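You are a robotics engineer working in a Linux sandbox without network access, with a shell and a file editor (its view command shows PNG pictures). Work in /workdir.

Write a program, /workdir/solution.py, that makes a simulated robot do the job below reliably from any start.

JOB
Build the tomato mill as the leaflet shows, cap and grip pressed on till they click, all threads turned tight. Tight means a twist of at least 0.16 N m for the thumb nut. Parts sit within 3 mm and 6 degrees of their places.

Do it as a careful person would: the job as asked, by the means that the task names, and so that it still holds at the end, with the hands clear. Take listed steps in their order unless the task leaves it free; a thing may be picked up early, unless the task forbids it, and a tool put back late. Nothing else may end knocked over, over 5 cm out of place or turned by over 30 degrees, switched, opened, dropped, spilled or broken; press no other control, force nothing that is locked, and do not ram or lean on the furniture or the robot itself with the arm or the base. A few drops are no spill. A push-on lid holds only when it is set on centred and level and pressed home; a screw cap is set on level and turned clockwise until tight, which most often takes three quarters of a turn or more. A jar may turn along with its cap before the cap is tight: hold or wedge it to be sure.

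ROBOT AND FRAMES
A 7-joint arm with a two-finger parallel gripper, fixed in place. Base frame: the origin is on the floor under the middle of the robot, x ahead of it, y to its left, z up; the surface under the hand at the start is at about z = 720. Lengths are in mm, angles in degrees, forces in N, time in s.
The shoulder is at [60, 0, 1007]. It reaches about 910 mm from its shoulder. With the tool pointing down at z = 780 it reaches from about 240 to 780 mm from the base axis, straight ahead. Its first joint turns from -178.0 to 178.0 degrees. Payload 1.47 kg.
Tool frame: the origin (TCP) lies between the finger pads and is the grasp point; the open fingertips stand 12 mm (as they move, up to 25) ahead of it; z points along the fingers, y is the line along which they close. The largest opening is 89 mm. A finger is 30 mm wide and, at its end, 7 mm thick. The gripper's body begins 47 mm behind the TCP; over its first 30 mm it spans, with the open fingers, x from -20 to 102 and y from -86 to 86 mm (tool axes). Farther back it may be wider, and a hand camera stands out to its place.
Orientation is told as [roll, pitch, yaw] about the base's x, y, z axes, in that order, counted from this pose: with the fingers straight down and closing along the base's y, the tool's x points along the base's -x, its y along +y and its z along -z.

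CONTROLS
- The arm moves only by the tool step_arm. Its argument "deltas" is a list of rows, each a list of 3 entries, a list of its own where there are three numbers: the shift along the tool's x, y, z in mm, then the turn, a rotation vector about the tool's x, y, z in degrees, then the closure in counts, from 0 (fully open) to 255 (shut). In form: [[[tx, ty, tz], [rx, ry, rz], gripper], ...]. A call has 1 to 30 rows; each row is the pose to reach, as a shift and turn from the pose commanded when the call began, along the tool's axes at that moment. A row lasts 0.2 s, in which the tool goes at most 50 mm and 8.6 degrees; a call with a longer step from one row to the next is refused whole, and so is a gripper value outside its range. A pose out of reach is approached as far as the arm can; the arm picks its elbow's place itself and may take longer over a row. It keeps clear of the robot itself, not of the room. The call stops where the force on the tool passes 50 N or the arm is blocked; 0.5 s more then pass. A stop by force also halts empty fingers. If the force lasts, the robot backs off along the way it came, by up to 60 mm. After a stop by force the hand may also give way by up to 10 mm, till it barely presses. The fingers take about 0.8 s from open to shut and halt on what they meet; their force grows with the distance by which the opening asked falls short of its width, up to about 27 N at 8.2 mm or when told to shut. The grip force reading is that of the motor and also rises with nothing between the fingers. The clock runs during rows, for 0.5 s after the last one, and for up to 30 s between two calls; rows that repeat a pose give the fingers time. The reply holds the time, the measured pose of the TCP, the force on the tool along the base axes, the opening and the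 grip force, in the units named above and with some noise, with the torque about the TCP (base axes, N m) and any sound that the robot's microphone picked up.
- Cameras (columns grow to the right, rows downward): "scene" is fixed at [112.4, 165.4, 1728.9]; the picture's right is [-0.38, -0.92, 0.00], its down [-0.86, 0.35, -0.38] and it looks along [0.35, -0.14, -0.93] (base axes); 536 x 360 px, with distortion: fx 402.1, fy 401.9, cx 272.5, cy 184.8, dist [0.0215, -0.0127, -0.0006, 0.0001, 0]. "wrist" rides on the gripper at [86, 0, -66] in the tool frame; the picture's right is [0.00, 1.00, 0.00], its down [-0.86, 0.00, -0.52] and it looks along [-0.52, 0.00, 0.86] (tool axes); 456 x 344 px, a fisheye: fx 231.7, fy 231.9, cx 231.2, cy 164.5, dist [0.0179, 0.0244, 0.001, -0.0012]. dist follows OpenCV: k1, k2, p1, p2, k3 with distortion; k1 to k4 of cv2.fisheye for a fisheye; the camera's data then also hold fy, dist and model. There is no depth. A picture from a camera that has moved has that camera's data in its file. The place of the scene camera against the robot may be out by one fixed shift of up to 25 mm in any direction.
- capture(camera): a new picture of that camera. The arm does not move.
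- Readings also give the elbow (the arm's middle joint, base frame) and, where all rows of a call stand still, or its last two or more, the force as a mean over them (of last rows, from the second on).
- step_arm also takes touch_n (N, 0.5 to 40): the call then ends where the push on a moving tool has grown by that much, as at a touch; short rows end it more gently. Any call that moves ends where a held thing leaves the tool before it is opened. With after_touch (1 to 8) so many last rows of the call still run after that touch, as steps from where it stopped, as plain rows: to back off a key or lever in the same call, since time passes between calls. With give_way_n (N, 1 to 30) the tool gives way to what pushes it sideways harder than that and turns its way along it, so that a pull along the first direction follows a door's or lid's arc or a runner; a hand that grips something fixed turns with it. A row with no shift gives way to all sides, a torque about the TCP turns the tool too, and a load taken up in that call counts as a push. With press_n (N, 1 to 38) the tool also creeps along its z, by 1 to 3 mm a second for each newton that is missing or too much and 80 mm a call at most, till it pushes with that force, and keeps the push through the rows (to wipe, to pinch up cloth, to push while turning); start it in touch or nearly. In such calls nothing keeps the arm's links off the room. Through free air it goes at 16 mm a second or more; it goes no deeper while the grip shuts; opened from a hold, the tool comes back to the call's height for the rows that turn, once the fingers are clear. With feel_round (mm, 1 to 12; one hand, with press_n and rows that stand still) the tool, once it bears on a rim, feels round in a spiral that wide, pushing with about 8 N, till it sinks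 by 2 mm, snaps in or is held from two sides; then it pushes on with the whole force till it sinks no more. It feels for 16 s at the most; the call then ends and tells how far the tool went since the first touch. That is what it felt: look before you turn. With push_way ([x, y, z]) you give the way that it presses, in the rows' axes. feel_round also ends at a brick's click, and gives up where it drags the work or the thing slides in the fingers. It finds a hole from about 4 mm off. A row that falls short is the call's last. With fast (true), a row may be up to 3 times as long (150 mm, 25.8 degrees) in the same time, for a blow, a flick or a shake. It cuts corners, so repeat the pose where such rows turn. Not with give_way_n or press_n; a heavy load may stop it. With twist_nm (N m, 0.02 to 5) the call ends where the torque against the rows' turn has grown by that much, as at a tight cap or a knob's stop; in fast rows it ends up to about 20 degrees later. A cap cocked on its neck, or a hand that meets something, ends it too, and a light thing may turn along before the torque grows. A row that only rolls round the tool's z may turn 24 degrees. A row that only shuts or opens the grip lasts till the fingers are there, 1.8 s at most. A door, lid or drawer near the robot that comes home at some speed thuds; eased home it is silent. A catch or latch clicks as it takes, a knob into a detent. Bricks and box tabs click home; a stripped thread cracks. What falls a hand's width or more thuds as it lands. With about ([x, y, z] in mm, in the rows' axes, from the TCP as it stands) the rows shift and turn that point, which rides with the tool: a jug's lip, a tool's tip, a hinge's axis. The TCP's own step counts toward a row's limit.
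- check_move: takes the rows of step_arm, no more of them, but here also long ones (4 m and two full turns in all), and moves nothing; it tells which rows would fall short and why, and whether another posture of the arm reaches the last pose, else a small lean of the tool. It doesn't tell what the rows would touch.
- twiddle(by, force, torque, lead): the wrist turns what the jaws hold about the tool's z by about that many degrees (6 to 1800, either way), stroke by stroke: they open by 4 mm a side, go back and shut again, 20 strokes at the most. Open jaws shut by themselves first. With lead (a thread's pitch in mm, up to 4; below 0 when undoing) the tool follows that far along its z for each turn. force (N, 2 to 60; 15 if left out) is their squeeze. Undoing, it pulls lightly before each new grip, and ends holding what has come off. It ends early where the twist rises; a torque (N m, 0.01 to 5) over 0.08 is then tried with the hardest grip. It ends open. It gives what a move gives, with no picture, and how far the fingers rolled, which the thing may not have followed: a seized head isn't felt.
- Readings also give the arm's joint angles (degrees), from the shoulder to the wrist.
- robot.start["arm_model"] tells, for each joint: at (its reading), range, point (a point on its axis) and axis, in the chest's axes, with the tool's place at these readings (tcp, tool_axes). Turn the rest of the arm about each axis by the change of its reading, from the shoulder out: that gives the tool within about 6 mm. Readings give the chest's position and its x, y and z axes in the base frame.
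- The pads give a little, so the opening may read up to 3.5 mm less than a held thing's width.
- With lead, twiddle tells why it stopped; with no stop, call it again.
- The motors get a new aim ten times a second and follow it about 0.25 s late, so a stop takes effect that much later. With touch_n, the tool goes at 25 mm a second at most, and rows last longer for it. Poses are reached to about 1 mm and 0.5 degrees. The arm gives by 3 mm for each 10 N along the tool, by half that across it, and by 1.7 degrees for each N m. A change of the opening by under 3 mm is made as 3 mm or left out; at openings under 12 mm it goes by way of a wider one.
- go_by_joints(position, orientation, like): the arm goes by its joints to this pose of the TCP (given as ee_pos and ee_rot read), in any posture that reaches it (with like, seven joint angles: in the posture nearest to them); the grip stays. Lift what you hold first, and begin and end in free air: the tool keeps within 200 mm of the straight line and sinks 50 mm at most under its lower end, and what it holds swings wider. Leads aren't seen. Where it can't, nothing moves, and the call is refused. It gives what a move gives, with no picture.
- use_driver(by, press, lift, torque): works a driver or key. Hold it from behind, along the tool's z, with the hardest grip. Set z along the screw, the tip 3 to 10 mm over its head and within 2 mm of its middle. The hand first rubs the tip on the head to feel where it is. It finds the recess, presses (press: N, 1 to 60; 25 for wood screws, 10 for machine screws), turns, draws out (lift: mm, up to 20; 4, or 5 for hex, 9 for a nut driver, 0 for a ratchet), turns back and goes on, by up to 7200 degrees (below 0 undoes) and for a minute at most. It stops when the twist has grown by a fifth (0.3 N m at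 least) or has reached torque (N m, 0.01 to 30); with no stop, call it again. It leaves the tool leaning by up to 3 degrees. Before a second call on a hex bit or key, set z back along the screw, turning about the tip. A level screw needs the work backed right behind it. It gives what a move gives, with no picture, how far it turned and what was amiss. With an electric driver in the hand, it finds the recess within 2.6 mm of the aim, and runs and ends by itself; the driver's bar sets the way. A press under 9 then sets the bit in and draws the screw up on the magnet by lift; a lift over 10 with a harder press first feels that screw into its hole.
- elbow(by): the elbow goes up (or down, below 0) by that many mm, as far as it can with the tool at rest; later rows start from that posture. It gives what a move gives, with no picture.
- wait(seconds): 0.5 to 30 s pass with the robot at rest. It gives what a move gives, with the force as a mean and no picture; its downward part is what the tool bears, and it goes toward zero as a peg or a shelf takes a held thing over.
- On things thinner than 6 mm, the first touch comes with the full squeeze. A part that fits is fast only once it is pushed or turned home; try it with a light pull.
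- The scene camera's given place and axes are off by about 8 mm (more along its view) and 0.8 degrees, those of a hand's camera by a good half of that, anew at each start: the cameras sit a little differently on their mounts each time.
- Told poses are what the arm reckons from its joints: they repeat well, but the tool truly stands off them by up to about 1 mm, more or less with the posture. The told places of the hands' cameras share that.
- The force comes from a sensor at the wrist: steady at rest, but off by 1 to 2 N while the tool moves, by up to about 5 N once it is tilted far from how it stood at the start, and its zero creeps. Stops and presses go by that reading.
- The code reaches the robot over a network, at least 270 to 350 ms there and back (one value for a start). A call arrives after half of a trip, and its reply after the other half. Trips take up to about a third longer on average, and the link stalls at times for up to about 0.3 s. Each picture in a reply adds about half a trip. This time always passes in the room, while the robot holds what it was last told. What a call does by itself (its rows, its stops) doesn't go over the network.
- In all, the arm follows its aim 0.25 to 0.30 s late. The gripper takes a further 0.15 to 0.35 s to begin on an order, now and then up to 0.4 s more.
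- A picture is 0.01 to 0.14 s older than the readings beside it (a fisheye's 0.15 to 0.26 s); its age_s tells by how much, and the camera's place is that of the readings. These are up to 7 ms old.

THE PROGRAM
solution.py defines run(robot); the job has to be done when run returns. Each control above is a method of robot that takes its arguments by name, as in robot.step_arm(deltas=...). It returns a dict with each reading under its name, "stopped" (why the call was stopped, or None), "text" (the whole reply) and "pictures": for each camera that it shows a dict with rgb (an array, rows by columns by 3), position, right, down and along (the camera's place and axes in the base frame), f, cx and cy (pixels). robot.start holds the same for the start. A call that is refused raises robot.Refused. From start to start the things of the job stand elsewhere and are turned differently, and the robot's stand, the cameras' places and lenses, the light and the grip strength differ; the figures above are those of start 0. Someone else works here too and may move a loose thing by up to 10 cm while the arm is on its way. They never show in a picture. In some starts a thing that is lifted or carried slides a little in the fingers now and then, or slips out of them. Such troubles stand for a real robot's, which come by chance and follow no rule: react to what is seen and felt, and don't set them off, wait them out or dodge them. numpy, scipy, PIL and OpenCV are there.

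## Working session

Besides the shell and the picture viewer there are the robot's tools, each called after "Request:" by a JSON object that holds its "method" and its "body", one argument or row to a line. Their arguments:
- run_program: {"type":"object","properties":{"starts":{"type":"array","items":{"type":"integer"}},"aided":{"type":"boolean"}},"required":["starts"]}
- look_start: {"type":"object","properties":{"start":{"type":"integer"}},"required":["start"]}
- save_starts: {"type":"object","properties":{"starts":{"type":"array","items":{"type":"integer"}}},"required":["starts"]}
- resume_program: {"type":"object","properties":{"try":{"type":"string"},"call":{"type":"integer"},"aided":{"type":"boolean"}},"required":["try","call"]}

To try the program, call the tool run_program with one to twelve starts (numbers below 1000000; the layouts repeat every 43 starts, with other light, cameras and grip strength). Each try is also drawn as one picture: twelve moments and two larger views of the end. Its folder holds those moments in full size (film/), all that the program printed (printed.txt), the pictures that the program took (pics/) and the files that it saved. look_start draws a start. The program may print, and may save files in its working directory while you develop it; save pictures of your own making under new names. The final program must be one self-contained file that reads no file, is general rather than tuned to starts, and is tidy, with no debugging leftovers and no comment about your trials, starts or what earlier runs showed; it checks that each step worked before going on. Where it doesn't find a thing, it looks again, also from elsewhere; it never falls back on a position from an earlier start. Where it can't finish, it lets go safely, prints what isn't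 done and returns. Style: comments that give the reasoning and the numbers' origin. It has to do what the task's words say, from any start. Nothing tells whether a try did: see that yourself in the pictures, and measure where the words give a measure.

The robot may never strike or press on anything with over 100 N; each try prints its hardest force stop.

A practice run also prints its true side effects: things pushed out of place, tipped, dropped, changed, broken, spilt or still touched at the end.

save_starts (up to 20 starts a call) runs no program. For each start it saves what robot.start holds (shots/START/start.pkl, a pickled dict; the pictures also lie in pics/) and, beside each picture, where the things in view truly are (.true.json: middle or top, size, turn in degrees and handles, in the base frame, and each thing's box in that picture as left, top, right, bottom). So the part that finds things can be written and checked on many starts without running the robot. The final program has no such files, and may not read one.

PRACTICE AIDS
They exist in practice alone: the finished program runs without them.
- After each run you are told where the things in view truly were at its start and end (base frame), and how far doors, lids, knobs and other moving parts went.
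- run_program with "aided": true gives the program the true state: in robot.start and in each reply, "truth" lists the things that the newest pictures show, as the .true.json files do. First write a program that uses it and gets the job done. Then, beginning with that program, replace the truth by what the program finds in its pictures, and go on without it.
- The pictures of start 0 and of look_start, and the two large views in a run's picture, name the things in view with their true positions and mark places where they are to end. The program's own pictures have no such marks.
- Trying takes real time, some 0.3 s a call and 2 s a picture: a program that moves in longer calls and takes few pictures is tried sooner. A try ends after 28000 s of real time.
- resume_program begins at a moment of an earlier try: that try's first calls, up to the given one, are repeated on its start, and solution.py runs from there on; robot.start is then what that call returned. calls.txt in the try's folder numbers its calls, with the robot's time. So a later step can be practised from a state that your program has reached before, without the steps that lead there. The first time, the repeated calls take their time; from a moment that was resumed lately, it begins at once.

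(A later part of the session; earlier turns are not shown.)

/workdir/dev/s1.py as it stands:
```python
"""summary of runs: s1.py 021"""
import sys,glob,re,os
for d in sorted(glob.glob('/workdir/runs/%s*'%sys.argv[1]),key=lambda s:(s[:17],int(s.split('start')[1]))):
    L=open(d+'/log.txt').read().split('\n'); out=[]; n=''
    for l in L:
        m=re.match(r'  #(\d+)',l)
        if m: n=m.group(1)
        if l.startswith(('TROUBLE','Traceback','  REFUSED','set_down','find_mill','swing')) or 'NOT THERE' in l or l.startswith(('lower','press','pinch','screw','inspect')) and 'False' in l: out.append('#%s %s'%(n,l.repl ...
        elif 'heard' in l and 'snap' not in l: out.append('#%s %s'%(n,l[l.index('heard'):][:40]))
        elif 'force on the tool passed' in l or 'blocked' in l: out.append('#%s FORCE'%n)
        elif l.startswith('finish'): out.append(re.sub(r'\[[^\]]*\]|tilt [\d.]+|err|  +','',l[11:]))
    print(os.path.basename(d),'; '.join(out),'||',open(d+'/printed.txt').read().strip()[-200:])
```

Request:
{"method": "run_program", "body": {
  "starts": [5,22,36,39,27,33,13,4],
  "aided": true
}}

```text
start 5: the program ran to its end; ended at 1728 s after 594 calls; force stops 0; side effects: none; picture: runs/024_start5/film.png
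truly, at the start (base frame, mm): mill stand middle [413.0, -10.0, 808.0], turned 94.0 degrees; catch bowl middle [590.0, 214.0, 755.0], turned -13.0 degrees; red hopper middle [348.0, 251.0, 762.0], turned 128.0 degrees; sieve disc middle [545.0, 350.0, 741.0], turned -89.0 degrees; mill paddle middle [441.0, -391.0, 792.0], turned -92.0 degrees; press weight middle [472.0, -206.0, 738.0], turned -10.0 degrees; orange sleeve middle [551.0, -227.0, 740.0], turned -153.0 degrees; orange sleeve middle [364.0, -201.0, 740.0], turned -98.0 degrees; bridge bar middle [304.0, -306.0, 735.0], turned -92.0 degrees; flanged bush middle [543.0, -279.0, 740.0], turned -135.0 degrees; mill crank middle [398.0, -279.0, 747.0], turned 121.0 degrees; thumb nut middle [544.0, -168.0, 730.0], turned 56.0 degrees; thumb nut middle [519.0, -379.0, 737.0], turned -83.0 degrees; red cap middle [298.0, -151.0, 729.0], turned 170.0 degrees; wooden grip middle [365.0, -387.0, 741.0], turned -17.0 degrees; hopper board middle [446.0, 268.0, 725.0], turned -89.0 degrees
truly, at the end (base frame, mm): mill stand middle [413.0, -10.0, 808.0], turned 94.0 degrees; catch bowl middle [415.0, -10.0, 757.0], turned 45.0 degrees; red hopper middle [413.0, -10.0, 820.0], turned 94.0 degrees; sieve disc middle [413.0, -11.0, 802.0], turned -120.0 degrees; mill paddle middle [413.0, -11.0, 856.0], turned 51.0 degrees; press weight middle [413.0, -11.0, 836.0], turned -29.0 degrees; bridge bar middle [413.0, -11.0, 878.0], turned -86.0 degrees; flanged bush middle [413.0, -11.0, 884.0], turned -86.0 degrees; mill crank middle [432.0, 11.0, 912.0], turned 49.0 degrees; thumb nut middle [406.0, 82.0, 890.0], turned 180.0 degrees; thumb nut middle [420.0, -102.0, 890.0], turned 129.0 degrees; red cap middle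 [412.0, -11.0, 918.0], turned 74.0 degrees; wooden grip middle [452.0, 33.0, 923.0], turned -100.0 degrees; hopper board middle [446.0, 268.0, 725.0], turned -89.0 degrees; mill leaflet middle [804.0, -126.0, 853.0], turned -97.0 degrees
Not finished: the cap does not stay on. Still to be fitted: nothing.

start 22: the program ran to its end; ended at 1698 s after 583 calls; force stops 0; side effects: none; picture: runs/024_start22/film.png
truly, at the start (base frame, mm): mill stand middle [379.0, 415.0, 808.0], turned 36.0 degrees; catch bowl middle [301.0, 612.0, 755.0], turned -42.0 degrees; red hopper middle [140.0, 501.0, 762.0], turned 38.0 degrees; sieve disc middle [199.0, 717.0, 741.0], turned -42.0 degrees; mill paddle middle [652.0, 95.0, 793.0], turned -96.0 degrees; press weight middle [608.0, 233.0, 738.0], turned -45.0 degrees; orange sleeve middle [537.0, 257.0, 740.0], turned -20.0 degrees; orange sleeve middle [515.0, 161.0, 740.0], turned -132.0 degrees; bridge bar middle [502.0, 92.0, 735.0], turned -45.0 degrees; flanged bush middle [619.0, 383.0, 740.0], turned 46.0 degrees; mill crank middle [448.0, 227.0, 747.0], turned -11.0 degrees; thumb nut middle [556.0, 349.0, 732.0], turned -24.0 degrees; thumb nut middle [780.0, 219.0, 737.0], turned -36.0 degrees; red cap middle [367.0, 147.0, 728.0], turned -11.0 degrees; wooden grip middle [722.0, 184.0, 741.0], turned 10.0 degrees; mill parts board middle [598.0, 188.0, 733.0], turned -45.0 degrees
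truly, at the end (base frame, mm): mill stand middle [379.0, 415.0, 808.0], turned 36.0 degrees; catch bowl middle [379.0, 417.0, 757.0], turned -68.0 degrees; red hopper middle [379.0, 416.0, 820.0], turned 36.0 degrees; sieve disc middle [380.0, 416.0, 802.0], turned 98.0 degrees; mill paddle middle [380.0, 416.0, 856.0], turned -143.0 degrees; press weight middle [380.0, 416.0, 836.0], turned 46.0 degrees; bridge bar middle [380.0, 416.0, 878.0], turned 36.0 degrees; flanged bush middle [380.0, 416.0, 884.0], turned 69.0 degrees; mill crank middle [356.0, 399.0, 911.0], turned -145.0 degrees; thumb nut middle [454.0, 469.0, 890.0], turned -51.0 degrees; thumb nut middle [304.0, 362.0, 890.0], turned 43.0 degrees; red cap middle [380.0, 416.0, 918.0], turned -142.0 degrees; wooden grip middle [332.0, 382.0, 922.0], turned -105.0 degrees; hopper board middle [192.0, 589.0, 725.0], turned -42.0 degrees
The mill is built.

start 36: the program ran to its end; ended at 1185 s after 404 calls; force stops 0; side effects: none; picture: runs/024_start36/film.png
truly, at the start (base frame, mm): mill stand middle [376.0, 320.0, 808.0], turned -136.0 degrees; catch bowl middle [336.0, 529.0, 752.0], turned 35.0 degrees; red hopper middle [90.0, 443.0, 762.0], turned 5.0 degrees; sieve disc middle [217.0, 727.0, 739.0], turned -138.0 degrees; mill paddle middle [591.0, 45.0, 792.0], turned -35.0 degrees; press weight middle [548.0, 172.0, 738.0], turned 127.0 degrees; orange sleeve middle [526.0, 290.0, 740.0], turned -50.0 degrees; orange sleeve middle [651.0, 181.0, 740.0], turned -141.0 degrees; bridge bar middle [511.0, -35.0, 732.0], turned 130.0 degrees; flanged bush middle [479.0, 233.0, 740.0], turned -43.0 degrees; mill crank middle [353.0, 86.0, 729.0], turned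 -57.0 degrees; thumb nut middle [713.0, 158.0, 737.0], turned -167.0 degrees; thumb nut middle [690.0, 231.0, 737.0], turned -170.0 degrees; red cap middle [448.0, 132.0, 738.0], turned -67.0 degrees; wooden grip middle [380.0, 208.0, 731.0], turned 134.0 degrees; mill parts board middle [562.0, 152.0, 733.0], turned -45.0 degrees
truly, at the end (base frame, mm): mill stand middle [376.0, 319.0, 808.0], turned -136.0 degrees; catch bowl middle [375.0, 319.0, 757.0], turned -14.0 degrees; red hopper middle [377.0, 320.0, 820.0], turned -136.0 degrees; sieve disc middle [377.0, 320.0, 802.0], turned -125.0 degrees; mill paddle middle [377.0, 320.0, 856.0], turned -136.0 degrees; press weight middle [377.0, 320.0, 836.0], turned 153.0 degrees; orange sleeve middle [310.0, 256.0, 863.0], turned -29.0 degrees; orange sleeve middle [443.0, 384.0, 863.0], turned -112.0 degrees; bridge bar middle [377.0, 319.0, 878.0], turned -136.0 degrees; flanged bush middle [377.0, 319.0, 884.0], turned 5.0 degrees; mill crank middle [353.0, 86.0, 729.0], turned -57.0 degrees; thumb nut middle [443.0, 383.0, 890.0], turned 55.0 degrees; thumb nut middle [310.0, 256.0, 890.0], turned 53.0 degrees; red cap middle [448.0, 132.0, 738.0], turned -67.0 degrees; wooden grip middle [380.0, 208.0, 731.0], turned 134.0 degrees
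Not finished: the arm fell short. Still to be fitted: crank, cap, grip.

start 39: the program ran to its end; ended at 1318 s after 727 calls; force stops 0; side effects: none; picture: runs/024_start39/film.png
truly, at the start (base frame, mm): mill stand middle [405.0, 404.0, 808.0], turned -51.0 degrees; catch bowl middle [303.0, 628.0, 755.0], turned -43.0 degrees; red hopper middle [144.0, 539.0, 762.0], turned -42.0 degrees; sieve disc middle [201.0, 722.0, 741.0], turned -42.0 degrees; mill paddle middle [658.0, 134.0, 792.0], turned -45.0 degrees; press weight middle [554.0, 219.0, 738.0], turned -33.0 degrees; orange sleeve middle [650.0, 238.0, 740.0], turned -101.0 degrees; orange sleeve middle [590.0, 173.0, 740.0], turned 131.0 degrees; bridge bar middle [502.0, 92.0, 735.0], turned -45.0 degrees; flanged bush middle [554.0, 320.0, 740.0], turned 108.0 degrees; mill crank middle [584.0, 95.0, 747.0], turned 120.0 degrees; thumb nut middle [465.0, 266.0, 734.0], turned -137.0 degrees; thumb nut middle [740.0, 180.0, 737.0], turned -21.0 degrees; red cap middle [617.0, 309.0, 738.0], turned -54.0 degrees; wooden grip middle [474.0, 183.0, 741.0], turned 49.0 degrees; hopper board middle [194.0, 595.0, 725.0], turned -42.0 degrees
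truly, at the end (base frame, mm): mill stand middle [405.0, 404.0, 808.0], turned -51.0 degrees; catch bowl middle [406.0, 404.0, 757.0], turned -4.0 degrees; red hopper middle [405.0, 404.0, 820.0], turned 129.0 degrees; sieve disc middle [406.0, 404.0, 802.0], turned 42.0 degrees; mill paddle middle [658.0, 134.0, 792.0], turned -45.0 degrees; press weight middle [554.0, 219.0, 738.0], turned -33.0 degrees; orange sleeve middle [650.0, 238.0, 740.0], turned -101.0 degrees; orange sleeve middle [590.0, 173.0, 740.0], turned 131.0 degrees; bridge bar middle [502.0, 92.0, 735.0], turned -45.0 degrees; flanged bush middle [554.0, 320.0, 740.0], turned 108.0 degrees; mill crank middle [584.0, 95.0, 747.0], turned 120.0 degrees; thumb nut middle [465.0, 266.0, 734.0], turned -137.0 degrees; thumb nut middle [740.0, 180.0, 737.0], turned -21.0 degrees; red cap middle [617.0, 309.0, 738.0], turned -54.0 degrees; wooden grip middle [474.0, 183.0, 741.0], turned 49.0 degrees
Not finished: the sieve is not to be found. Still to be fitted: sieve, paddle, weight, sleeve, sleeve, bar, bush, nut, nut, crank, cap, grip.

start 27: the program ran to its end; ended at 931 s after 377 calls; force stops 0; side effects: none; picture: runs/024_start27/film.png
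truly, at the start (base frame, mm): mill stand middle [463.0, 58.0, 808.0], turned -91.0 degrees; catch bowl middle [548.0, 273.0, 755.0], turned -130.0 degrees; red hopper middle [377.0, 340.0, 762.0], turned -92.0 degrees; sieve disc middle [554.0, 414.0, 741.0], turned -92.0 degrees; mill paddle middle [397.0, -329.0, 792.0], turned 97.0 degrees; press weight middle [602.0, -100.0, 736.0], turned 7.0 degrees; orange sleeve middle [533.0, -285.0, 740.0], turned -39.0 degrees; orange sleeve middle [385.0, -93.0, 730.0], turned -60.0 degrees; bridge bar middle [297.0, -155.0, 735.0], turned -109.0 degrees; flanged bush middle [579.0, -253.0, 740.0], turned -1.0 degrees; mill crank middle [395.0, -224.0, 747.0], turned -90.0 degrees; thumb nut middle [577.0, -158.0, 737.0], turned 86.0 degrees; thumb nut middle [580.0, -350.0, 737.0], turned 180.0 degrees; red cap middle [475.0, -318.0, 738.0], turned 76.0 degrees; wooden grip middle [578.0, -212.0, 741.0], turned 108.0 degrees; mill parts board middle [455.0, -240.0, 733.0], turned -90.0 degrees
truly, at the end (base frame, mm): mill stand middle [463.0, 58.0, 808.0], turned -91.0 degrees; catch bowl middle [463.0, 59.0, 757.0], turned -87.0 degrees; red hopper middle [463.0, 57.0, 820.0], turned -91.0 degrees; sieve disc middle [464.0, 57.0, 802.0], turned -123.0 degrees; mill paddle middle [464.0, 57.0, 856.0], turned -91.0 degrees; press weight middle [464.0, 57.0, 836.0], turned 174.0 degrees; orange sleeve middle [465.0, 150.0, 863.0], turned -12.0 degrees; orange sleeve middle [462.0, -35.0, 863.0], turned -156.0 degrees; bridge bar middle [286.0, -154.0, 733.0], turned -105.0 degrees; flanged bush middle [579.0, -253.0, 740.0], turned -1.0 degrees; mill crank middle [395.0, -224.0, 747.0], turned -90.0 degrees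; thumb nut middle [577.0, -158.0, 737.0], turned 86.0 degrees; thumb nut middle [580.0, -350.0, 737.0], turned 180.0 degrees; red cap middle [475.0, -318.0, 738.0], turned 76.0 degrees; wooden grip middle [583.0, -209.0, 741.0], turned 34.0 degrees; hopper board middle [452.0, 338.0, 725.0], turned -92.0 degrees
Not finished: no way to take the bar. Still to be fitted: bar, bush, nut, nut, crank, cap, grip.

start 33: the program ran to its end; ended at 1779 s after 656 calls; force stops 0; side effects: none; picture: runs/024_start33/film.png
truly, at the start (base frame, mm): mill stand middle [257.0, 394.0, 808.0], turned 67.0 degrees; catch bowl middle [251.0, 708.0, 752.0], turned -44.0 degrees; red hopper middle [23.0, 520.0, 762.0], turned 159.0 degrees; sieve disc middle [105.0, 748.0, 741.0], turned -46.0 degrees; mill paddle middle [551.0, 170.0, 792.0], turned -45.0 degrees; press weight middle [501.0, 242.0, 738.0], turned 82.0 degrees; orange sleeve middle [524.0, 306.0, 740.0], turned -83.0 degrees; orange sleeve middle [342.0, 279.0, 730.0], turned 118.0 degrees; bridge bar middle [396.0, 127.0, 735.0], turned -45.0 degrees; flanged bush middle [507.0, 80.0, 740.0], turned -83.0 degrees; mill crank middle [438.0, 192.0, 747.0], turned -45.0 degrees; thumb nut middle [578.0, 294.0, 737.0], turned 137.0 degrees; thumb nut middle [645.0, 246.0, 737.0], turned -134.0 degrees; red cap middle [479.0, 417.0, 729.0], turned 43.0 degrees; wooden grip middle [618.0, 207.0, 741.0], turned 170.0 degrees; mill parts board middle [491.0, 223.0, 733.0], turned -45.0 degrees
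truly, at the end (base frame, mm): mill stand middle [257.0, 394.0, 808.0], turned 67.0 degrees; red hopper middle [257.0, 396.0, 820.0], turned 67.0 degrees; sieve disc middle [257.0, 396.0, 802.0], turned 37.0 degrees; mill paddle middle [257.0, 397.0, 856.0], turned -114.0 degrees; press weight middle [257.0, 396.0, 836.0], turned 93.0 degrees; bridge bar middle [257.0, 395.0, 878.0], turned 67.0 degrees; flanged bush middle [257.0, 396.0, 884.0], turned -24.0 degrees; mill crank middle [245.0, 370.0, 911.0], turned -114.0 degrees; thumb nut middle [294.0, 479.0, 890.0], turned -171.0 degrees; thumb nut middle [221.0, 310.0, 890.0], turned 94.0 degrees; red cap middle [257.0, 397.0, 919.0], turned 9.0 degrees; wooden grip middle [232.0, 343.0, 921.0], turned 61.0 degrees; mill parts board middle [491.0, 223.0, 733.0], turned -45.0 degrees; hopper board middle [90.0, 621.0, 725.0], turned -46.0 degrees
The mill is built.

start 13: the program ran to its end; ended at 1608 s after 552 calls; force stops 0; side effects: none; picture: runs/024_start13/film.png
truly, at the start (base frame, mm): mill stand middle [409.0, 334.0, 808.0], turned -124.0 degrees; catch bowl middle [408.0, 613.0, 755.0], turned -165.0 degrees; red hopper middle [198.0, 483.0, 762.0], turned -1.0 degrees; sieve disc middle [278.0, 709.0, 741.0], turned -47.0 degrees; mill paddle middle [696.0, 86.0, 792.0], turned -47.0 degrees; press weight middle [552.0, 173.0, 738.0], turned 105.0 degrees; orange sleeve middle [764.0, 189.0, 740.0], turned -47.0 degrees; orange sleeve middle [642.0, 140.0, 740.0], turned -119.0 degrees; bridge bar middle [606.0, -22.0, 735.0], turned -48.0 degrees; flanged bush middle [707.0, 206.0, 740.0], turned 141.0 degrees; mill crank middle [558.0, 267.0, 737.0],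 turned -136.0 degrees; thumb nut middle [632.0, 301.0, 737.0], turned 178.0 degrees; thumb nut middle [594.0, 81.0, 737.0], turned 14.0 degrees; red cap middle [601.0, 220.0, 738.0], turned -159.0 degrees; wooden grip middle [416.0, 170.0, 731.0], turned 132.0 degrees; mill parts board middle [638.0, 141.0, 733.0], turned -47.0 degrees
truly, at the end (base frame, mm): mill stand middle [409.0, 334.0, 808.0], turned -124.0 degrees; catch bowl middle [408.0, 335.0, 757.0], turned 161.0 degrees; red hopper middle [409.0, 335.0, 820.0], turned -123.0 degrees; sieve disc middle [410.0, 336.0, 802.0], turned 140.0 degrees; mill paddle middle [410.0, 335.0, 856.0], turned -124.0 degrees; press weight middle [410.0, 336.0, 836.0], turned 167.0 degrees; bridge bar middle [409.0, 335.0, 878.0], turned 57.0 degrees; flanged bush middle [410.0, 335.0, 884.0], turned -158.0 degrees; mill crank middle [395.0, 310.0, 911.0], turned -122.0 degrees; thumb nut middle [358.0, 257.0, 890.0], turned 13.0 degrees; thumb nut middle [460.0, 411.0, 890.0], turned -116.0 degrees; red cap middle [410.0, 335.0, 918.0], turned 138.0 degrees; wooden grip middle [379.0, 285.0, 922.0], turned 65.0 degrees; mill parts board middle [638.0, 141.0, 733.0], turned -47.0 degrees; hopper board middle [260.0, 582.0, 725.0], turned -47.0 degrees
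The mill is built.

start 4: the program ran to its end; ended at 1727 s after 587 calls; force stops 0; side effects: none; picture: runs/024_start4/film.png
truly, at the start (base frame, mm): mill stand middle [439.0, 49.0, 808.0], turned 85.0 degrees; catch bowl middle [536.0, 261.0, 755.0], turned -91.0 degrees; red hopper middle [371.0, 328.0, 762.0], turned -91.0 degrees; sieve disc middle [547.0, 407.0, 741.0], turned -91.0 degrees; mill paddle middle [412.0, -335.0, 792.0], turned 155.0 degrees; press weight middle [522.0, -276.0, 738.0], turned 180.0 degrees; orange sleeve middle [513.0, -77.0, 729.0], turned 3.0 degrees; orange sleeve middle [345.0, -76.0, 729.0], turned 8.0 degrees; bridge bar middle [320.0, -240.0, 735.0], turned -90.0 degrees; flanged bush middle [506.0, -203.0, 740.0], turned -122.0 degrees; mill crank middle [395.0, -204.0, 747.0], turned 163.0 degrees; thumb nut middle [604.0, -174.0, 737.0], turned -62.0 degrees; thumb nut middle [536.0, -346.0, 737.0], turned 77.0 degrees; red cap middle [458.0, -248.0, 738.0], turned -77.0 degrees; wooden grip middle [440.0, -108.0, 741.0], turned -58.0 degrees; mill parts board middle [455.0, -240.0, 733.0], turned -90.0 degrees
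truly, at the end (base frame, mm): mill stand middle [439.0, 49.0, 808.0], turned 85.0 degrees; catch bowl middle [438.0, 48.0, 757.0], turned -52.0 degrees; red hopper middle [439.0, 50.0, 820.0], turned -95.0 degrees; sieve disc middle [440.0, 51.0, 802.0], turned -127.0 degrees; mill paddle middle [439.0, 51.0, 856.0], turned -54.0 degrees; press weight middle [440.0, 50.0, 836.0], turned -121.0 degrees; orange sleeve middle [431.0, -42.0, 863.0], turned -86.0 degrees; bridge bar middle [440.0, 49.0, 878.0], turned 85.0 degrees; flanged bush middle [439.0, 50.0, 884.0], turned -77.0 degrees; mill crank middle [457.0, 27.0, 911.0], turned -53.0 degrees; thumb nut middle [447.0, 141.0, 890.0], turned 169.0 degrees; thumb nut middle [431.0, -42.0, 890.0], turned -58.0 degrees; red cap middle [439.0, 51.0, 918.0], turned 14.0 degrees; wooden grip middle [475.0, 3.0, 922.0], turned 18.0 degrees; mill parts board middle [455.0, -240.0, 733.0], turned -90.0 degrees; mill leaflet middle [779.0, -174.0, 853.0], turned -93.0 degrees
Not finished: the cap does not stay on. Still to be fitted: nothing.
```

```bash
cd /workdir/dev; python s1.py 024 | cut -c1-1500
```

```text
024_start4 #181 set_down tilt 25; #229 set_down tilt 25; #458 heard: pop; #477 swing 45.0; #505 press cap False; #520 press cap False; #535 press cap False; #550 press cap False; #565 press cap False; #580 press cap False; #585 the cap does not stay on || Not finished: the cap does not stay on. Still to be fitted: nothing.
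024_start5 #78 the sieve has been moved; #324   REFUSED go_by_joints it found no way there; nothing moved; #377   REFUSED go_by_joints it found no way there; nothing moved; #388 set_down tilt 25; #445 set_down tilt 0; #465 heard: pop; #482 swing -45.0; #510 press cap False; #525 press cap False; #540 press cap False; #555 press cap False; #570 press cap False; #585 press cap False; #590 the cap does not stay on || Not finished: the cap does not stay on. Still to be fitted: nothing.
024_start13 #29 the bowl has been moved; #207 the sleeve sits badly in the hand; #215 set_down tilt 0; #363 the fingers did not close on the crank; #449   REFUSED go_by_joints it found no way there; nothing moved; #460 set_down tilt 0; #485 heard: pop; #507 swing -45.0; #544 swing 40.3; FINISHED call 549 t 1602 crank   yaw -121.4   true  yaw -122 | paddle   yaw -126.3   true  yaw -124 | stand yaw 56.7 (5.3s) || The mill is built.
024_start22 #276 set_down tilt 0; #323 set_down tilt 0; #401 set_down tilt 90; #422 set_down tilt 0; #450 set_down tilt 90; #511 set_down tilt 0; #548 swing 45.0; #576 swing -45.6; FINISHED call 581 t 1692 crank   yaw -144.9   true  yaw -145 | paddle   yaw -144.8   true  yaw -143 | stand yaw 35.8 (2.6s) || The mill is built.
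024_start27 #52 the hopper has been moved; #235 a move was stopped (stopped in row 5: the held thing left the tool; the commanded pose is no; #259 no way to take the bar; #267 no way to take the bar; #276 no way to take the bar; #295 no way to take the bar; #310 no way to take the bar; #318 no way to take the bar; #336 no way to take the bar; #344 no way to take the bar; #362 no way to take the bar; #368 no way to take the bar; #374 no way to take the bar; #375 no way to take the bar || Not finished: no way to take the bar. Still to be fitted: bar, bush, nut, nut, crank, cap, grip.
024_start33 #138 a move was stopped (stopped in row 5: the held thing left the tool; the commanded pose is no; #251 heard: thud; #251 a move was stopped (the held thing left the tool; the commanded pose is now the measured one; #257 inspect False off [-5.0 -5.5 -6.3] sc 0.01 bar [252.8 388.4 872.9] til; #279 no clear way; #286 heard: thud; #286 a move was stopped (stopped in row 2: the held thing left the tool; the commanded pose is no; #310 a move was stopped (stopped in row 5: the held thing left the tool; the commanded pose is no; #388 a move was stopped (stopped in row 5: the held thing left the tool; the commanded pose is no; #453 set_down tilt 90; #472 set_down tilt 0; #546 FORCE; #549 set_down tilt 0; #625 swing 45.0; #649 swing -45.1; FINISHED call 654 t 1774 crank   yaw -114.9   true  yaw -114 | paddle   yaw -114.5   true  yaw -114 | stand yaw 66.6 (2.6s) || The mill is built.
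024_start36 #53 the hopper has been moved; #341   REFUSED go_by_joints it found no way there; nothing moved; #345 the arm fell short; #346   REFUSED go_by_joints it found no way there; nothing moved; #349 the arm fell short; #350   REFUSED go_by_joints it found no way there; nothing moved; #353 the arm fell short; #354   REFUSED go_by_joints it found no way there; nothing moved; #357 the arm fell short; #358   REFUSED go_by_joints it found no way there; nothing moved; #361 the arm fell short; #362   REFUSED go_by_joints it found no way there; nothing moved; #365 the arm fell short; #366   REFUSED go_by_joints it found no way there; nothing moved; #369 the arm fell short; #370   REFUSED go_by_joints it found no way there; nothing moved; #373 the arm fell short; #374   REFUSED go_by_joints it found no way there; nothing moved; #377 the arm fell short; #378   REFUSED go_by_joints it found no way there; nothing moved; #381 the arm fell short; #382   REFUSED go_by_joints it found no way there; nothing moved; #385 the arm fell short; #386   REFUSED go_by_joints it found no way there; nothing moved; #389 the arm fell short; #390 the arm fell short || Not finished: the arm fell short. Still to be fitted: crank, cap, grip.
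024_start39 #53 the hopper has been moved; #117 inspect False off [1.0 -0.0 -0.1] sc 0.26 sieve [407.3 403.1 801.6] ti; #145   REFUSED go_by_joints it found no way there; nothing moved; #155 locate sieve [286.9 770.5 743.1] tilt 11.1 yaw -4.1 err [-119.1 366.5 ; #166 the sieve is not to be found; #182 locate sieve [260.4 817.3 734.2] tilt 10.1 yaw -1.2 err [-145.6 413.3 ; #192   REFUSED go_by_joints it found no way there; nothing moved; #211 locate sieve [281.0 774.7 743.6] tilt 10.8 yaw -2.8 err [-125.0 370.7 ; #222 the sieve is not to be found; #243   REFUSED go_by_joints it found no way there; nothing moved; #262 locate sieve [277.5 775.7 744.2] tilt 11.1 yaw -3.8 err [-128.5 371.7 ; #273 the sieve is not to be found; #294   REFUSED go_by_joints it found no way there; nothing moved; #313 locate sieve [277.4 776.7 744.0] tilt 11.2 yaw 2.2 err [-128.6 372.7 -; #324 the sieve is not to be found; #345   REFUSED go_by_joints it found no way there; nothing moved; #364 locate sieve [278.2 777.0 742.9] tilt 11.5 yaw -3.7 err [-127.8 373.0 ; #380 locate sieve [259.8 815.6 731.9] tilt 9.6 yaw -0.9 err [-146.2 411.6 -; #380 the sieve is not to be found; #397 locate sieve [258.1 812.6 735.9] tilt 10.1 yaw -0.1 err [-147.9 408.6 ; #407   REFUSED go_by_joints it found no way there; nothing moved; #426 locate sieve [284.8 774.2 742.0] tilt 11.3 yaw -2.0 err [-121.2 370.2 ; #437 the sieve is not to be found; #458   REFUSED go_by_joints it found no way there; nothing moved; #477 locate sie
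```

```bash
cd /workdir/runs; show(){ awk -v a="#$2" -v b="#$3" '$1==a{f=1} f{print} $1==b{exit}' $1/log.txt | grep -v ' picture \| go_b ' | cut -c1-${4:-190}; }; show 024_start4 440 506; echo; show 024_start13 480 487; echo;  show 024_start5 461 466
```

```text
  #440 1361s step1  p [459.4 -113.2 810.0] F [0.2 0.0 -0.1] T [0.01 0.05 -0.01] w 30.4  
  #441 1363s step1  p [459.2 -113.7 840.4] F [0.1 0.6 0.2] T [-0.07 0.03 0.01] w 30.4  
  #444 1368s step2  p [390.9 -145.1 789.0] F [1.0 -0.6 -0.2] T [0.07 0.06 0.12] w 30.4  
  #446 1370s step1  p [405.4 -135.1 778.9] F [0.8 -0.3 0.2] T [0.01 0.10 0.07] w 30.4  
  #447 1373s step13 {'touch_n': 5} p [425.7 -120.6 762.8] F [0.5 -0.3 0.1] T [0.02 0.06 0.05] w 30.4  
  #448 1375s step1  p [425.6 -120.7 763.0] F [0.5 -0.3 0.1] T [0.02 0.05 0.05] w 22.0  
  #449 1377s step5  p [426.0 -120.0 808.3] F [0.8 -0.2 -0.1] T [0.03 0.07 0.06] w 22.0  
  #450 1381s step6  p [425.8 -120.7 1040.2] F [0.3 -0.4 0.1] T [0.02 0.04 0.05] w 22.0  
  #453 1386s step2  p [445.2 7.6 992.3] F [0.4 -0.1 0.1] T [0.03 0.05 -0.05] w 22.0  
see_in_hand d [-0.03 -0.09 -0.06] rot [0.0 -0.0 -0.0] sc 0.80 grip [434.6 -11.5 973.2] tilt 4.0 yaw -115.3 err [-0.4 -0.5 0.2] true tilt 5 yaw 65 (0.5s)
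see_mill d [0.22 0.24 -0.06] sc 0.78 stand [438.6 49.5 807.8] tilt 0.0 yaw 84.9 err [-0.4 0.5 -0.2] true tilt 0 yaw 85 (0.4s)
see_in_hand d [0.01 -0.37 0.02] rot [0.0 -0.0 -0.0] sc 0.81 grip [434.0 -15.3 973.3] tilt 4.1 yaw 174.9 err [-0.0 0.7 0.3] true tilt 5 yaw -5 (0.5s)
see_mill d [0.08 0.11 -0.05] sc 0.63 stand [438.6 49.6 807.7] tilt 0.0 yaw 84.9 err [-0.4 0.6 -0.3] true tilt 0 yaw 85 (1.0s)
see_guide sc 0.50 crank [436.9 19.7 911.5] tilt 4.1 yaw -95.6 err [-0.1 -0.3 0.5] true tilt 3 yaw -95 (0.1s)
  #457 1393s step1  p [455.2 -17.9 968.9] F [-0.3 0.0 0.0] T [0.00 -0.03 -0.02] w 22.0  
  #458 1396s step20 {'touch_n': 6, 'give_way_n': 1.5} p [455.5 -18.5 963.8] F [0.3 0.0 0.9] T [-0.03 0.07 0.01] w 22.0 STOP stopped in row 7: touch heard: pop
   sunk to 24.2
  #459 1406s step2 {'press_n': 8, 'feel_round': 3} p [457.8 -18.2 948.4] F [0.7 0.9 2.6] T [0.06 0.06 -0.04] w 22.0 STOP stopped in row 2: it sank and bears again, or is held from two sides;
  #460 1408s step8 {'touch_n': 6, 'give_way_n': 1.5} p [458.5 -18.4 946.0] F [0.4 1.2 1.6] T [0.11 0.09 -0.07] w 22.0 STOP stopped in row 5: touch 
   sunk to 6.4
lower grip True left [3.1 -2.6 6.2] (0.0s)
  #461 1409s step1  p [458.5 -18.8 945.8] F [0.3 -0.3 -0.1] T [0.06 0.07 -0.05] w 30.4  heard: snap
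  #462 1411s step4  p [469.2 -21.0 963.7] F [-0.1 -0.3 0.0] T [0.04 0.00 -0.04] w 30.4  
  #463 1412s step1  p [484.0 -24.0 988.1] F [0.5 -0.2 0.1] T [0.03 0.07 -0.03] w 30.4  
  #464 1414s step1  p [484.0 -23.9 988.3] F [0.5 -0.1 0.1] T [0.02 0.06 -0.02] w 88.8  
see_mill d [-0.35 0.25 -0.02] sc 0.63 stand [438.3 49.8 807.7] tilt 0.0 yaw 85.0 err [-0.7 0.8 -0.3] true tilt 0 yaw 85 (1.3s)
see_guide sc 0.45 crank [436.1 20.2 911.8] tilt 3.4 yaw -96.1 err [0.1 0.2 0.8] true tilt 4 yaw -96 (0.1s)
inspect True off [0.6 1.6 1.5] sc 0.42 grip [433.3 -9.6 922.9] tilt 3.4 yaw 173.9 err [-0.7 0.4 -0.1] true tilt 4 yaw -25 (2.1s)
  #469 1428s step1  p [433.5 -11.9 993.1] F [0.0 -0.1 -0.2] T [0.02 0.02 -0.02] w 36.9  
  #471 1432s step1  p [433.2 -11.9 965.8] F [0.3 -0.2 0.0] T [0.03 0.07 -0.01] w 36.9  
  #472 1435s step12 {'touch_n': 5} p [433.3 -10.1 935.6] F [0.4 -0.1 -0.3] T [0.02 0.06 -0.01] w 36.9  
  #473 1437s step1  p [433.4 -10.2 935.9] F [0.4 0.0 -0.2] T [0.00 0.07 -0.01] w 22.0  
  #474 1444s step30 {'touch_n': 10} p [480.5 5.3 936.8] F [-0.2 -0.5 0.4] T [0.06 0.02 -0.02] w 22.0  
  #475 1446s step1  p [480.5 5.2 936.7] F [0.0 -0.3 -0.1] T [0.06 0.02 -0.02] w 30.8  
  #476 1447s step5  p [481.4 4.4 956.8] F [0.4 -0.2 -0.3] T [0.04 0.07 -0.02] w 30.8  
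  #477 1449s step1  p [482.4 2.8 985.7] F [0.0 -0.6 -0.6] T [0.10 0.03 -0.01] w 30.8  
swing 45.0 (1.0s)
  #478 1450s step1  p [482.7 3.2 986.6] F [0.4 -0.2 -0.1] T [0.04 0.08 -0.01] w 64.0  
  #479 1454s step2  p [483.0 3.3 1040.3] F [0.3 -0.2 -0.5] T [0.04 0.06 -0.03] w 64.0  
  #481 1458s step3  p [503.5 -55.0 920.8] F [0.2 -0.1 0.3] T [-0.05 -0.02 0.00] w 64.0  
  #482 1463s step20 {'touch_n': 4} p [482.6 -9.8 920.6] F [0.7 -0.3 0.3] T [-0.04 -0.01 0.06] w 64.0  
  #483 1469s step1  p [482.7 -10.2 920.8] F [0.4 -0.3 -2.8] T [-0.15 -0.11 0.03] w 48.0  heard: snap
  #484 1471s wait {'seconds': 1} p [482.7 -10.2 920.8] F [0.3 -0.3 -2.7] T [-0.16 -0.11 0.01] w 48.0  
  #485 1473s step1  p [482.8 -10.3 920.8] F [0.4 -0.8 0.3] T [-0.03 -0.01 -0.01] w 64.0  
  #486 1476s step10  p [502.9 -55.8 921.0] F [0.3 -0.3 0.2] T [-0.02 0.01 0.01] w 64.0  
  #487 1477s step3  p [502.8 -55.2 1020.6] F [0.0 -0.4 -0.2] T [0.03 0.02 -0.05] w 64.0  
pinch True (6.2s)
  #488 1479s step1  p [502.9 -55.3 1020.4] F [0.0 -0.5 -0.1] T [0.03 0.02 -0.05] w 88.8  
  #489 1482s step1  p [503.0 -55.2 1040.2] F [0.3 -0.2 0.2] T [-0.04 0.01 0.02] w 88.8  
  #492 1486s step2  p [478.3 2.1 993.9] F [0.0 -0.3 0.5] T [0.05 0.03 -0.01] w 88.8  
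see_mill d [0.09 -0.11 -0.07] sc 0.62 stand [438.4 49.7 807.6] tilt 0.0 yaw 84.9 err [-0.6 0.7 -0.4] true tilt 0 yaw 85 (1.2s)
see_guide sc 0.45 crank [458.1 26.6 911.8] tilt 3.4 yaw -50.9 err [1.1 -0.4 0.8] true tilt 3 yaw -51 (0.1s)
inspect True off [-2.1 1.9 1.1] sc 0.47 grip [475.9 4.0 922.5] tilt 3.4 yaw -140.9 err [-0.1 -0.0 0.5] true tilt 3 yaw 20 (3.3s)
do === grip call 495 mark 14 t 1491 (23.5s)
  #496 1496s step1  p [478.1 1.9 994.0] F [0.4 -0.4 -0.2] T [0.06 0.08 -0.02] w 0.0  
  #498 1502s step16 {'touch_n': 2} p [439.4 49.7 950.2] F [0.2 -0.4 0.4] T [0.07 0.06 -0.01] w 0.0 STOP stopped in row 15: touch 
  #499 1504s step8 {'press_n': 10} p [440.9 49.6 950.1] F [-1.7 -1.2 10.1] T [0.08 0.17 -0.01] w 0.0  
  #500 1507s step8 {'press_n': 14} p [441.3 49.5 950.1] F [-3.6 -1.5 13.8] T [0.07 0.22 -0.02] w 0.0  
  #501 1510s step8 {'press_n': 18} p [441.3 49.6 950.0] F [-4.3 -2.8 18.8] T [0.05 0.25 -0.01] w 0.0  
  #502 1512s step8 {'press_n': 24} p [441.5 49.5 949.9] F [-5.5 -2.0 23.7] T [0.05 0.31 -0.02] w 0.0  
  #503 1515s step8 {'press_n': 30} p [441.9 49.5 949.8] F [-8.0 -2.4 29.3] T [0.05 0.41 -0.01] w 0.0  
  #504 1518s step10 {'press_n': 1.5} p [439.3 49.3 950.1] F [0.3 0.0 0.8] T [0.03 0.07 -0.01] w 0.0  
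  #505 1520s step7  p [439.8 49.3 980.2] F [0.0 -0.1 0.1] T [0.03 0.01 -0.01] w 0.0  
press cap False (1.0s)
  #506 1522s step1  p [439.8 49.3 980.0] F [0.0 -0.2 0.0] T [0.04 0.02 -0.01] w 88.8  

see_in_hand d [-2.97 -0.21 7.14] rot [0.0 -4.8 0.1] sc 0.71 grip [371.2 281.1 969.9] tilt 2.3 yaw -139.5 err [0.2 0.1 3.9] true tilt 2 yaw 49 (0.5s)
see_mill d [0.02 0.08 -0.05] sc 0.69 stand [408.4 334.7 809.9] tilt 0.0 yaw 56.6 err [-0.6 0.7 1.9] true tilt 0 yaw -124 (1.0s)
see_guide sc 0.50 crank [392.8 311.4 914.4] tilt 3.3 yaw -124.7 err [-0.2 0.4 3.4] true tilt 3 yaw -125 (0.1s)
see_in_hand d [-0.00 0.01 0.05] rot [0.0 0.0 0.0] sc 0.70 grip [372.5 282.4 975.9] tilt 3.1 yaw -139.4 err [0.5 0.4 3.9] true tilt 3 yaw 49 (0.5s)
see_mill d [-0.03 0.02 -0.05] sc 0.70 stand [408.4 334.8 809.8] tilt 0.0 yaw 56.6 err [-0.6 0.8 1.8] true tilt 0 yaw -124 (1.0s)
see_guide sc 0.50 crank [392.7 311.4 914.3] tilt 3.3 yaw -124.6 err [-0.3 0.4 3.3] true tilt 3 yaw -125 (0.1s)
  #483 1411s step1  p [372.3 282.0 986.1] F [0.7 -0.4 0.0] T [0.06 0.08 0.00] w 21.5  
  #484 1413s step21 {'touch_n': 6, 'give_way_n': 1.5} p [372.6 282.0 981.3] F [0.3 -0.8 1.5] T [0.04 0.05 0.00] w 21.5 STOP stopped in row 7: touch 
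   sunk to 24.8
  #485 1424s step2 {'press_n': 8, 'feel_round': 3} p [374.9 283.9 969.2] F [-0.1 -1.1 3.3] T [0.05 0.10 -0.01] w 21.5 STOP stopped in row 2: it sank and bears again, or is held from two side
  #486 1426s step10 {'touch_n': 6, 'give_way_n': 1.5} p [375.4 284.0 969.1] F [-0.1 -1.0 3.4] T [-0.01 0.08 0.00] w 21.5 STOP stopped in row 5: touch 
   sunk to 12.5
  #487 1444s step2 {'press_n': 8, 'feel_round': 3} p [377.6 283.7 967.8] F [-0.8 -2.4 8.1] T [0.05 0.08 0.04] w 21.5  the tool went since the first touch: [1.4, -0.6, -1.1]

see_in_hand d [-0.00 0.14 -0.03] rot [0.0 0.0 0.0] sc 0.66 grip [406.4 52.3 972.2] tilt 4.2 yaw -160.7 err [0.4 -0.7 1.2] true tilt 4 yaw -54 (0.6s)
see_mill d [0.02 -0.17 0.08] sc 0.68 stand [411.8 -11.5 808.5] tilt 0.1 yaw 94.0 err [-1.2 -1.5 0.5] true tilt 0 yaw 94 (1.1s)
see_guide sc 0.52 crank [409.5 17.1 911.8] tilt 3.2 yaw 94.3 err [-0.5 -0.9 0.8] true tilt 3 yaw 94 (0.1s)
  #463 1410s step1  p [406.6 51.3 963.0] F [-0.4 0.5 -0.9] T [-0.06 -0.05 0.00] w 21.1  
  #464 1412s step20 {'touch_n': 6, 'give_way_n': 1.5} p [407.2 51.8 958.2] F [-0.7 0.9 1.3] T [-0.04 -0.09 -0.01] w 21.1 STOP stopped in row 7: touch 
   sunk to 24.4
  #465 1417s step2 {'press_n': 8, 'feel_round': 3} p [408.7 51.7 932.2] F [0.1 0.5 1.4] T [-0.06 -0.06 0.01] w 21.6 STOP stopped in row 2: it sank and bears again, or is held from two sides;
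   sunk to -1.5
lower grip True left [1.8 2.1 -1.6] (0.0s)
  #466 1418s step1  p [408.4 51.6 930.9] F [-0.1 0.3 -0.9] T [-0.04 0.00 -0.01] w 30.5  heard: snap
```

```bash
cd /workdir/runs; show(){ awk -v a="#$2" -v b="#$3" '$1==a{f=1} f{print} $1==b{exit}' $1/log.txt | grep -v ' picture ' | cut -c1-${4:-190}; }; show 024_start36 337 350 330; echo; show 024_start33 540 556 260;  grep -n 'press cap\|inspect.* cap' 024_start33/log.txt | cut -c1-200; echo; show 024_start27 229 260 200 | grep -v ' go_b '
```

```text
  #337 1095s go_b  p [442.8 382.9 959.6] F [-1.1 -1.3 -1.0] T [0.21 -0.14 0.02] w 88.8  
  #339 1099s go_b  p [442.4 383.0 959.6] F [-1.4 -1.1 -1.1] T [0.19 -0.18 0.00] w 88.8  
see_mill d [-0.33 0.10 -0.03] sc 0.70 stand [376.2 319.2 807.5] tilt 0.0 yaw 43.9 err [0.2 0.2 -0.5] true tilt 0 yaw -136 (1.4s)
inspect True off [0.1 0.2 -0.5] sc 0.79 nut [442.5 383.1 889.2] tilt 0.0 yaw -136.1 err [-0.5 0.1 -0.8] true tilt 0 yaw 55 (2.0s)
do === nut call 340 mark 11 t 1099 (10.8s)
  #341 1104s go_b  p [62.2 410.2 896.4] F [-1.4 -1.0 -0.6] T [0.17 -0.18 0.02] w 88.8  
  REFUSED go_by_joints it found no way there; nothing moved
  #342 1105s step1  p [56.7 407.3 895.1] F [-1.4 -1.6 -0.9] T [0.24 -0.19 0.03] w 88.8  
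  #343 1112s step30  p [-76.7 295.0 856.5] F [-1.3 -1.3 -0.9] T [0.19 -0.18 0.05] w 88.8  
  #344 1115s step22  p [-87.8 276.5 851.4] F [-1.2 -1.1 -1.1] T [0.15 -0.17 0.05] w 88.8  out of reach, approached as far as the arm can: row 5 (row 5: the arm would meet the robot's body; short by 6.0 mm and 1.0 degrees)
  #345 1116s step3  p [-87.7 276.6 851.4] F [-1.4 -1.0 -1.2] T [0.13 -0.19 0.06] w 88.8  out of reach, approached as far as the arm can: row 1 (row 1: the arm would meet the robot's body; short by 33.0 mm and 5.0 degrees)
TROUBLE the arm fell short
  #346 1117s wait {'seconds': 0.5} p [-87.7 276.7 851.4] F [-1.2 -1.2 -1.1] T [0.16 -0.17 0.05] w 88.8  
  REFUSED go_by_joints it found no way there; nothing moved
  #347 1119s step1  p [-87.7 276.6 851.4] F [-1.2 -1.1 -1.2] T [0.15 -0.17 0.05] w 88.8  out of reach, approached as far as the arm can: row 1 (row 1: the arm would meet the robot's body; short by 5.0 mm and 1.0 degrees)
  #348 1120s step19  p [-87.7 276.7 851.4] F [-1.4 -1.2 -1.3] T [0.15 -0.21 0.06] w 88.8  out of reach, approached as far as the arm can: row 1 (row 1: the arm would meet the robot's body; short by 10.0 mm and 1.0 degrees)
  #349 1121s step3  p [-87.7 276.6 851.4] F [-1.5 -0.9 -1.1] T [0.11 -0.22 0.05] w 88.8  out of reach, approached as far as the arm can: row 1 (row 1: the arm would meet the robot's body; short by 33.0 mm and 5.0 degrees)
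TROUBLE the arm fell short
  #350 1122s wait {'seconds': 0.5} p [-87.7 276.7 851.4] F [-1.2 -1.1 -1.2] T [0.14 -0.16 0.04] w 88.8  

  #540 1514s step5  p [467.7 427.6 794.7] F [0.3 0.2 -0.1] T [-0.02 0.02 -0.01] w 18.8  
  #541 1516s step2  p [467.8 427.6 840.2] F [0.4 -0.1 -0.1] T [0.01 0.05 0.00] w 18.8  
  #542 1519s go_b  p [491.4 425.6 783.8] F [0.4 0.5 0.0] T [-0.06 0.00 0.00] w 18.8  
  #543 1521s go_b  p [480.3 319.0 840.1] F [0.0 0.4 0.2] T [-0.06 -0.04 0.00] w 18.8  
  #544 1522s step2  p [480.4 319.4 786.2] F [0.1 0.1 0.0] T [-0.03 -0.06 0.03] w 18.8  
see_in_hand d [0.66 -0.12 -2.53] rot [0.0 -14.7 -0.0] sc 0.80 cap [490.5 328.0 767.6] tilt 14.7 yaw -140.2 err [-1.5 -1.0 1.6] true tilt 16 yaw -20 (0.5s)
  #546 1529s step30 {'touch_n': 3} p [479.0 318.2 760.6] F [-0.5 -0.5 0.0] T [-0.01 -0.08 0.04] w 18.8 STOP stopped in row 27: the arm was blocked (forearm on something outside); the commanded pose is now the measured one the forearm leant on something, up to 
  #547 1531s step1  p [479.8 318.5 761.6] F [0.0 0.0 -0.3] T [0.01 -0.11 0.04] w 28.0  the forearm leant on something, up to 20 N | hardest press of base, trunk or arm so far: 50 N | stops so far: 1
  #548 1532s step4  p [464.7 306.3 766.6] F [0.1 0.1 0.2] T [-0.03 -0.06 0.03] w 28.0  the forearm leant on something, up to 20 N | hardest press of base, trunk or arm so far: 50 N | stops so far: 1
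  #549 1534s step1  p [442.4 287.7 775.7] F [0.0 0.1 0.2] T [-0.03 -0.07 0.05] w 28.0  hardest press of base, trunk or arm so far: 50 N | stops so far: 1
set_down tilt 0 (1.3s)
  #550 1539s step8  p [441.8 287.1 1079.7] F [-0.1 0.0 0.0] T [-0.01 -0.10 0.03] w 28.0  hardest press of base, trunk or arm so far: 50 N | stops so far: 1
  #551 1541s go_b  p [552.4 312.6 1059.0] F [0.3 0.3 -0.1] T [-0.05 -0.03 0.01] w 28.0  hardest press of base, trunk or arm so far: 50 N | stops so far: 1
  #552 1544s go_b  p [491.5 329.0 1080.3] F [0.4 0.3 -0.3] T [-0.04 0.06 0.01] w 28.0  hardest press of base, trunk or arm so far: 50 N | stops so far: 1
  #553 1546s step7  p [492.4 329.5 811.4] F [0.5 0.6 -0.5] T [-0.08 0.05 0.02] w 28.0  hardest press of base, trunk or arm so far: 50 N | stops so far: 1
  #555 1550s go_b  p [492.0 329.1 811.5] F [0.3 0.2 -0.2] T [-0.02 0.03 0.00] w 28.0  hardest press of base, trunk or arm so far: 50 N | stops so far: 1
851:inspect True off [-0.2 0.2 1.5] sc 0.70 cap [257.7 396.6 921.1] tilt 0.0 yaw -113.4 err [-0.3 0.6 2.1] true tilt 0 yaw 10 (1.4s)
858:press cap True (0.9s)
865:inspect True off [-0.2 0.1 1.4] sc 0.69 cap [257.5 396.5 920.9] tilt 0.0 yaw -113.4 err [-0.5 0.5 1.9] true tilt 0 yaw 10 (1.4s)

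  #229 530s step1  p [296.1 -154.8 865.7] F [0.0 -0.4 0.3] T [0.05 -0.01 -0.01] w 44.6  
  #232 534s step1  p [286.2 -183.7 786.5] F [0.3 -0.4 0.2] T [0.05 0.06 -0.01] w 44.6  
  #233 537s step13 {'touch_n': 5} p [287.3 -183.6 756.9] F [0.1 -0.2 0.7] T [0.00 0.02 0.00] w 44.6  
  #234 539s step1  p [287.1 -183.4 756.9] F [0.0 -0.2 0.6] T [0.01 0.01 -0.01] w 29.9  
  #235 541s step5  p [286.5 -183.5 796.3] F [0.1 -0.3 0.0] T [0.04 0.01 -0.01] w 0.0 STOP stopped in row 5: the held thing left the tool; the commanded pose is now the measured one 
TROUBLE a move was stopped (stopped in row 5: the held thing left the tool; the commanded pose is now the measured one)
  #236 542s wait {'seconds': 0.5} p [286.5 -183.5 796.3] F [0.3 -0.4 0.1] T [0.05 0.03 -0.01] w 0.0  
take_stock    stand [463.2 56.9 808.4] tilt 0.1 yaw 88.8 err [0.2 -1.1 0.4] true tilt 0 yaw -91
   board [454.3 -240.9 724.8] tilt 0.3 yaw 89.9
   board [452.3 337.5 723.9] tilt 0.5 yaw 88.0
   leaflet [766.1 -141.1 853.3] tilt 62.9 yaw -85.3
   nut [576.8 -159.3 738.5] tilt 0.0 yaw -2.1 err [-0.2 -1.3 1.5] true tilt 0 yaw 86
   nut [580.4 -351.5 738.4] tilt 11.0 yaw 4.7 err [0.4 -1.5 1.4] true tilt 0 yaw 180
   cap [474.8 -318.0 741.7] tilt 0.0 yaw 113.4 err [-0.2 0.0 3.7] true tilt 0 yaw 76
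   bush [578.6 -254.1 741.0] tilt 0.0 yaw 169.0 err [-0.4 -1.1 1.0] true tilt 0 yaw -1
   crank [395.4 -223.0 748.9] tilt 0.0 yaw -90.1 err [0.4 1.0 1.9] true tilt 0 yaw -90
   grip [578.4 -212.7 742.0] tilt 91.8 yaw 122.3 err [-4.6 -3.7 1.0] true tilt 90 yaw 34
   peg [397.1 -328.8 738.5] tilt 0.0 yaw 96.8
   bar [412.2 17.3 776.0] tilt 18.2 yaw 88.7 err [126.2 171.3 43.0] true tilt 11 yaw -105 (2.6s)
  #255 578s step1  p [402.4 54.3 920.4] F [0.2 -0.3 0.0] T [0.04 0.03 -0.01] w 0.0  
  #258 587s step1  p [403.0 53.9 881.1] F [0.3 -0.7 -0.1] T [0.07 0.05 -0.01] w 0.0  
locate bar [404.6 55.0 750.7] tilt 24.7 yaw 88.6 err [118.6 209.0 17.7] true tilt 11 yaw -105 sc [0.32 0.34] (6.5s)
plan NONE (0.4s)
plan NONE (1.5s)
plan NONE (0.5s)
plan NONE (1.2s)
plan NONE (0.5s)
plan NONE (1.5s)
TROUBLE no way to take the bar
  #260 597s wait {'seconds': 0.5} p [402.9 53.8 881.1] F [0.2 -0.2 0.3] T [0.02 0.03 -0.01] w 0.0  
```

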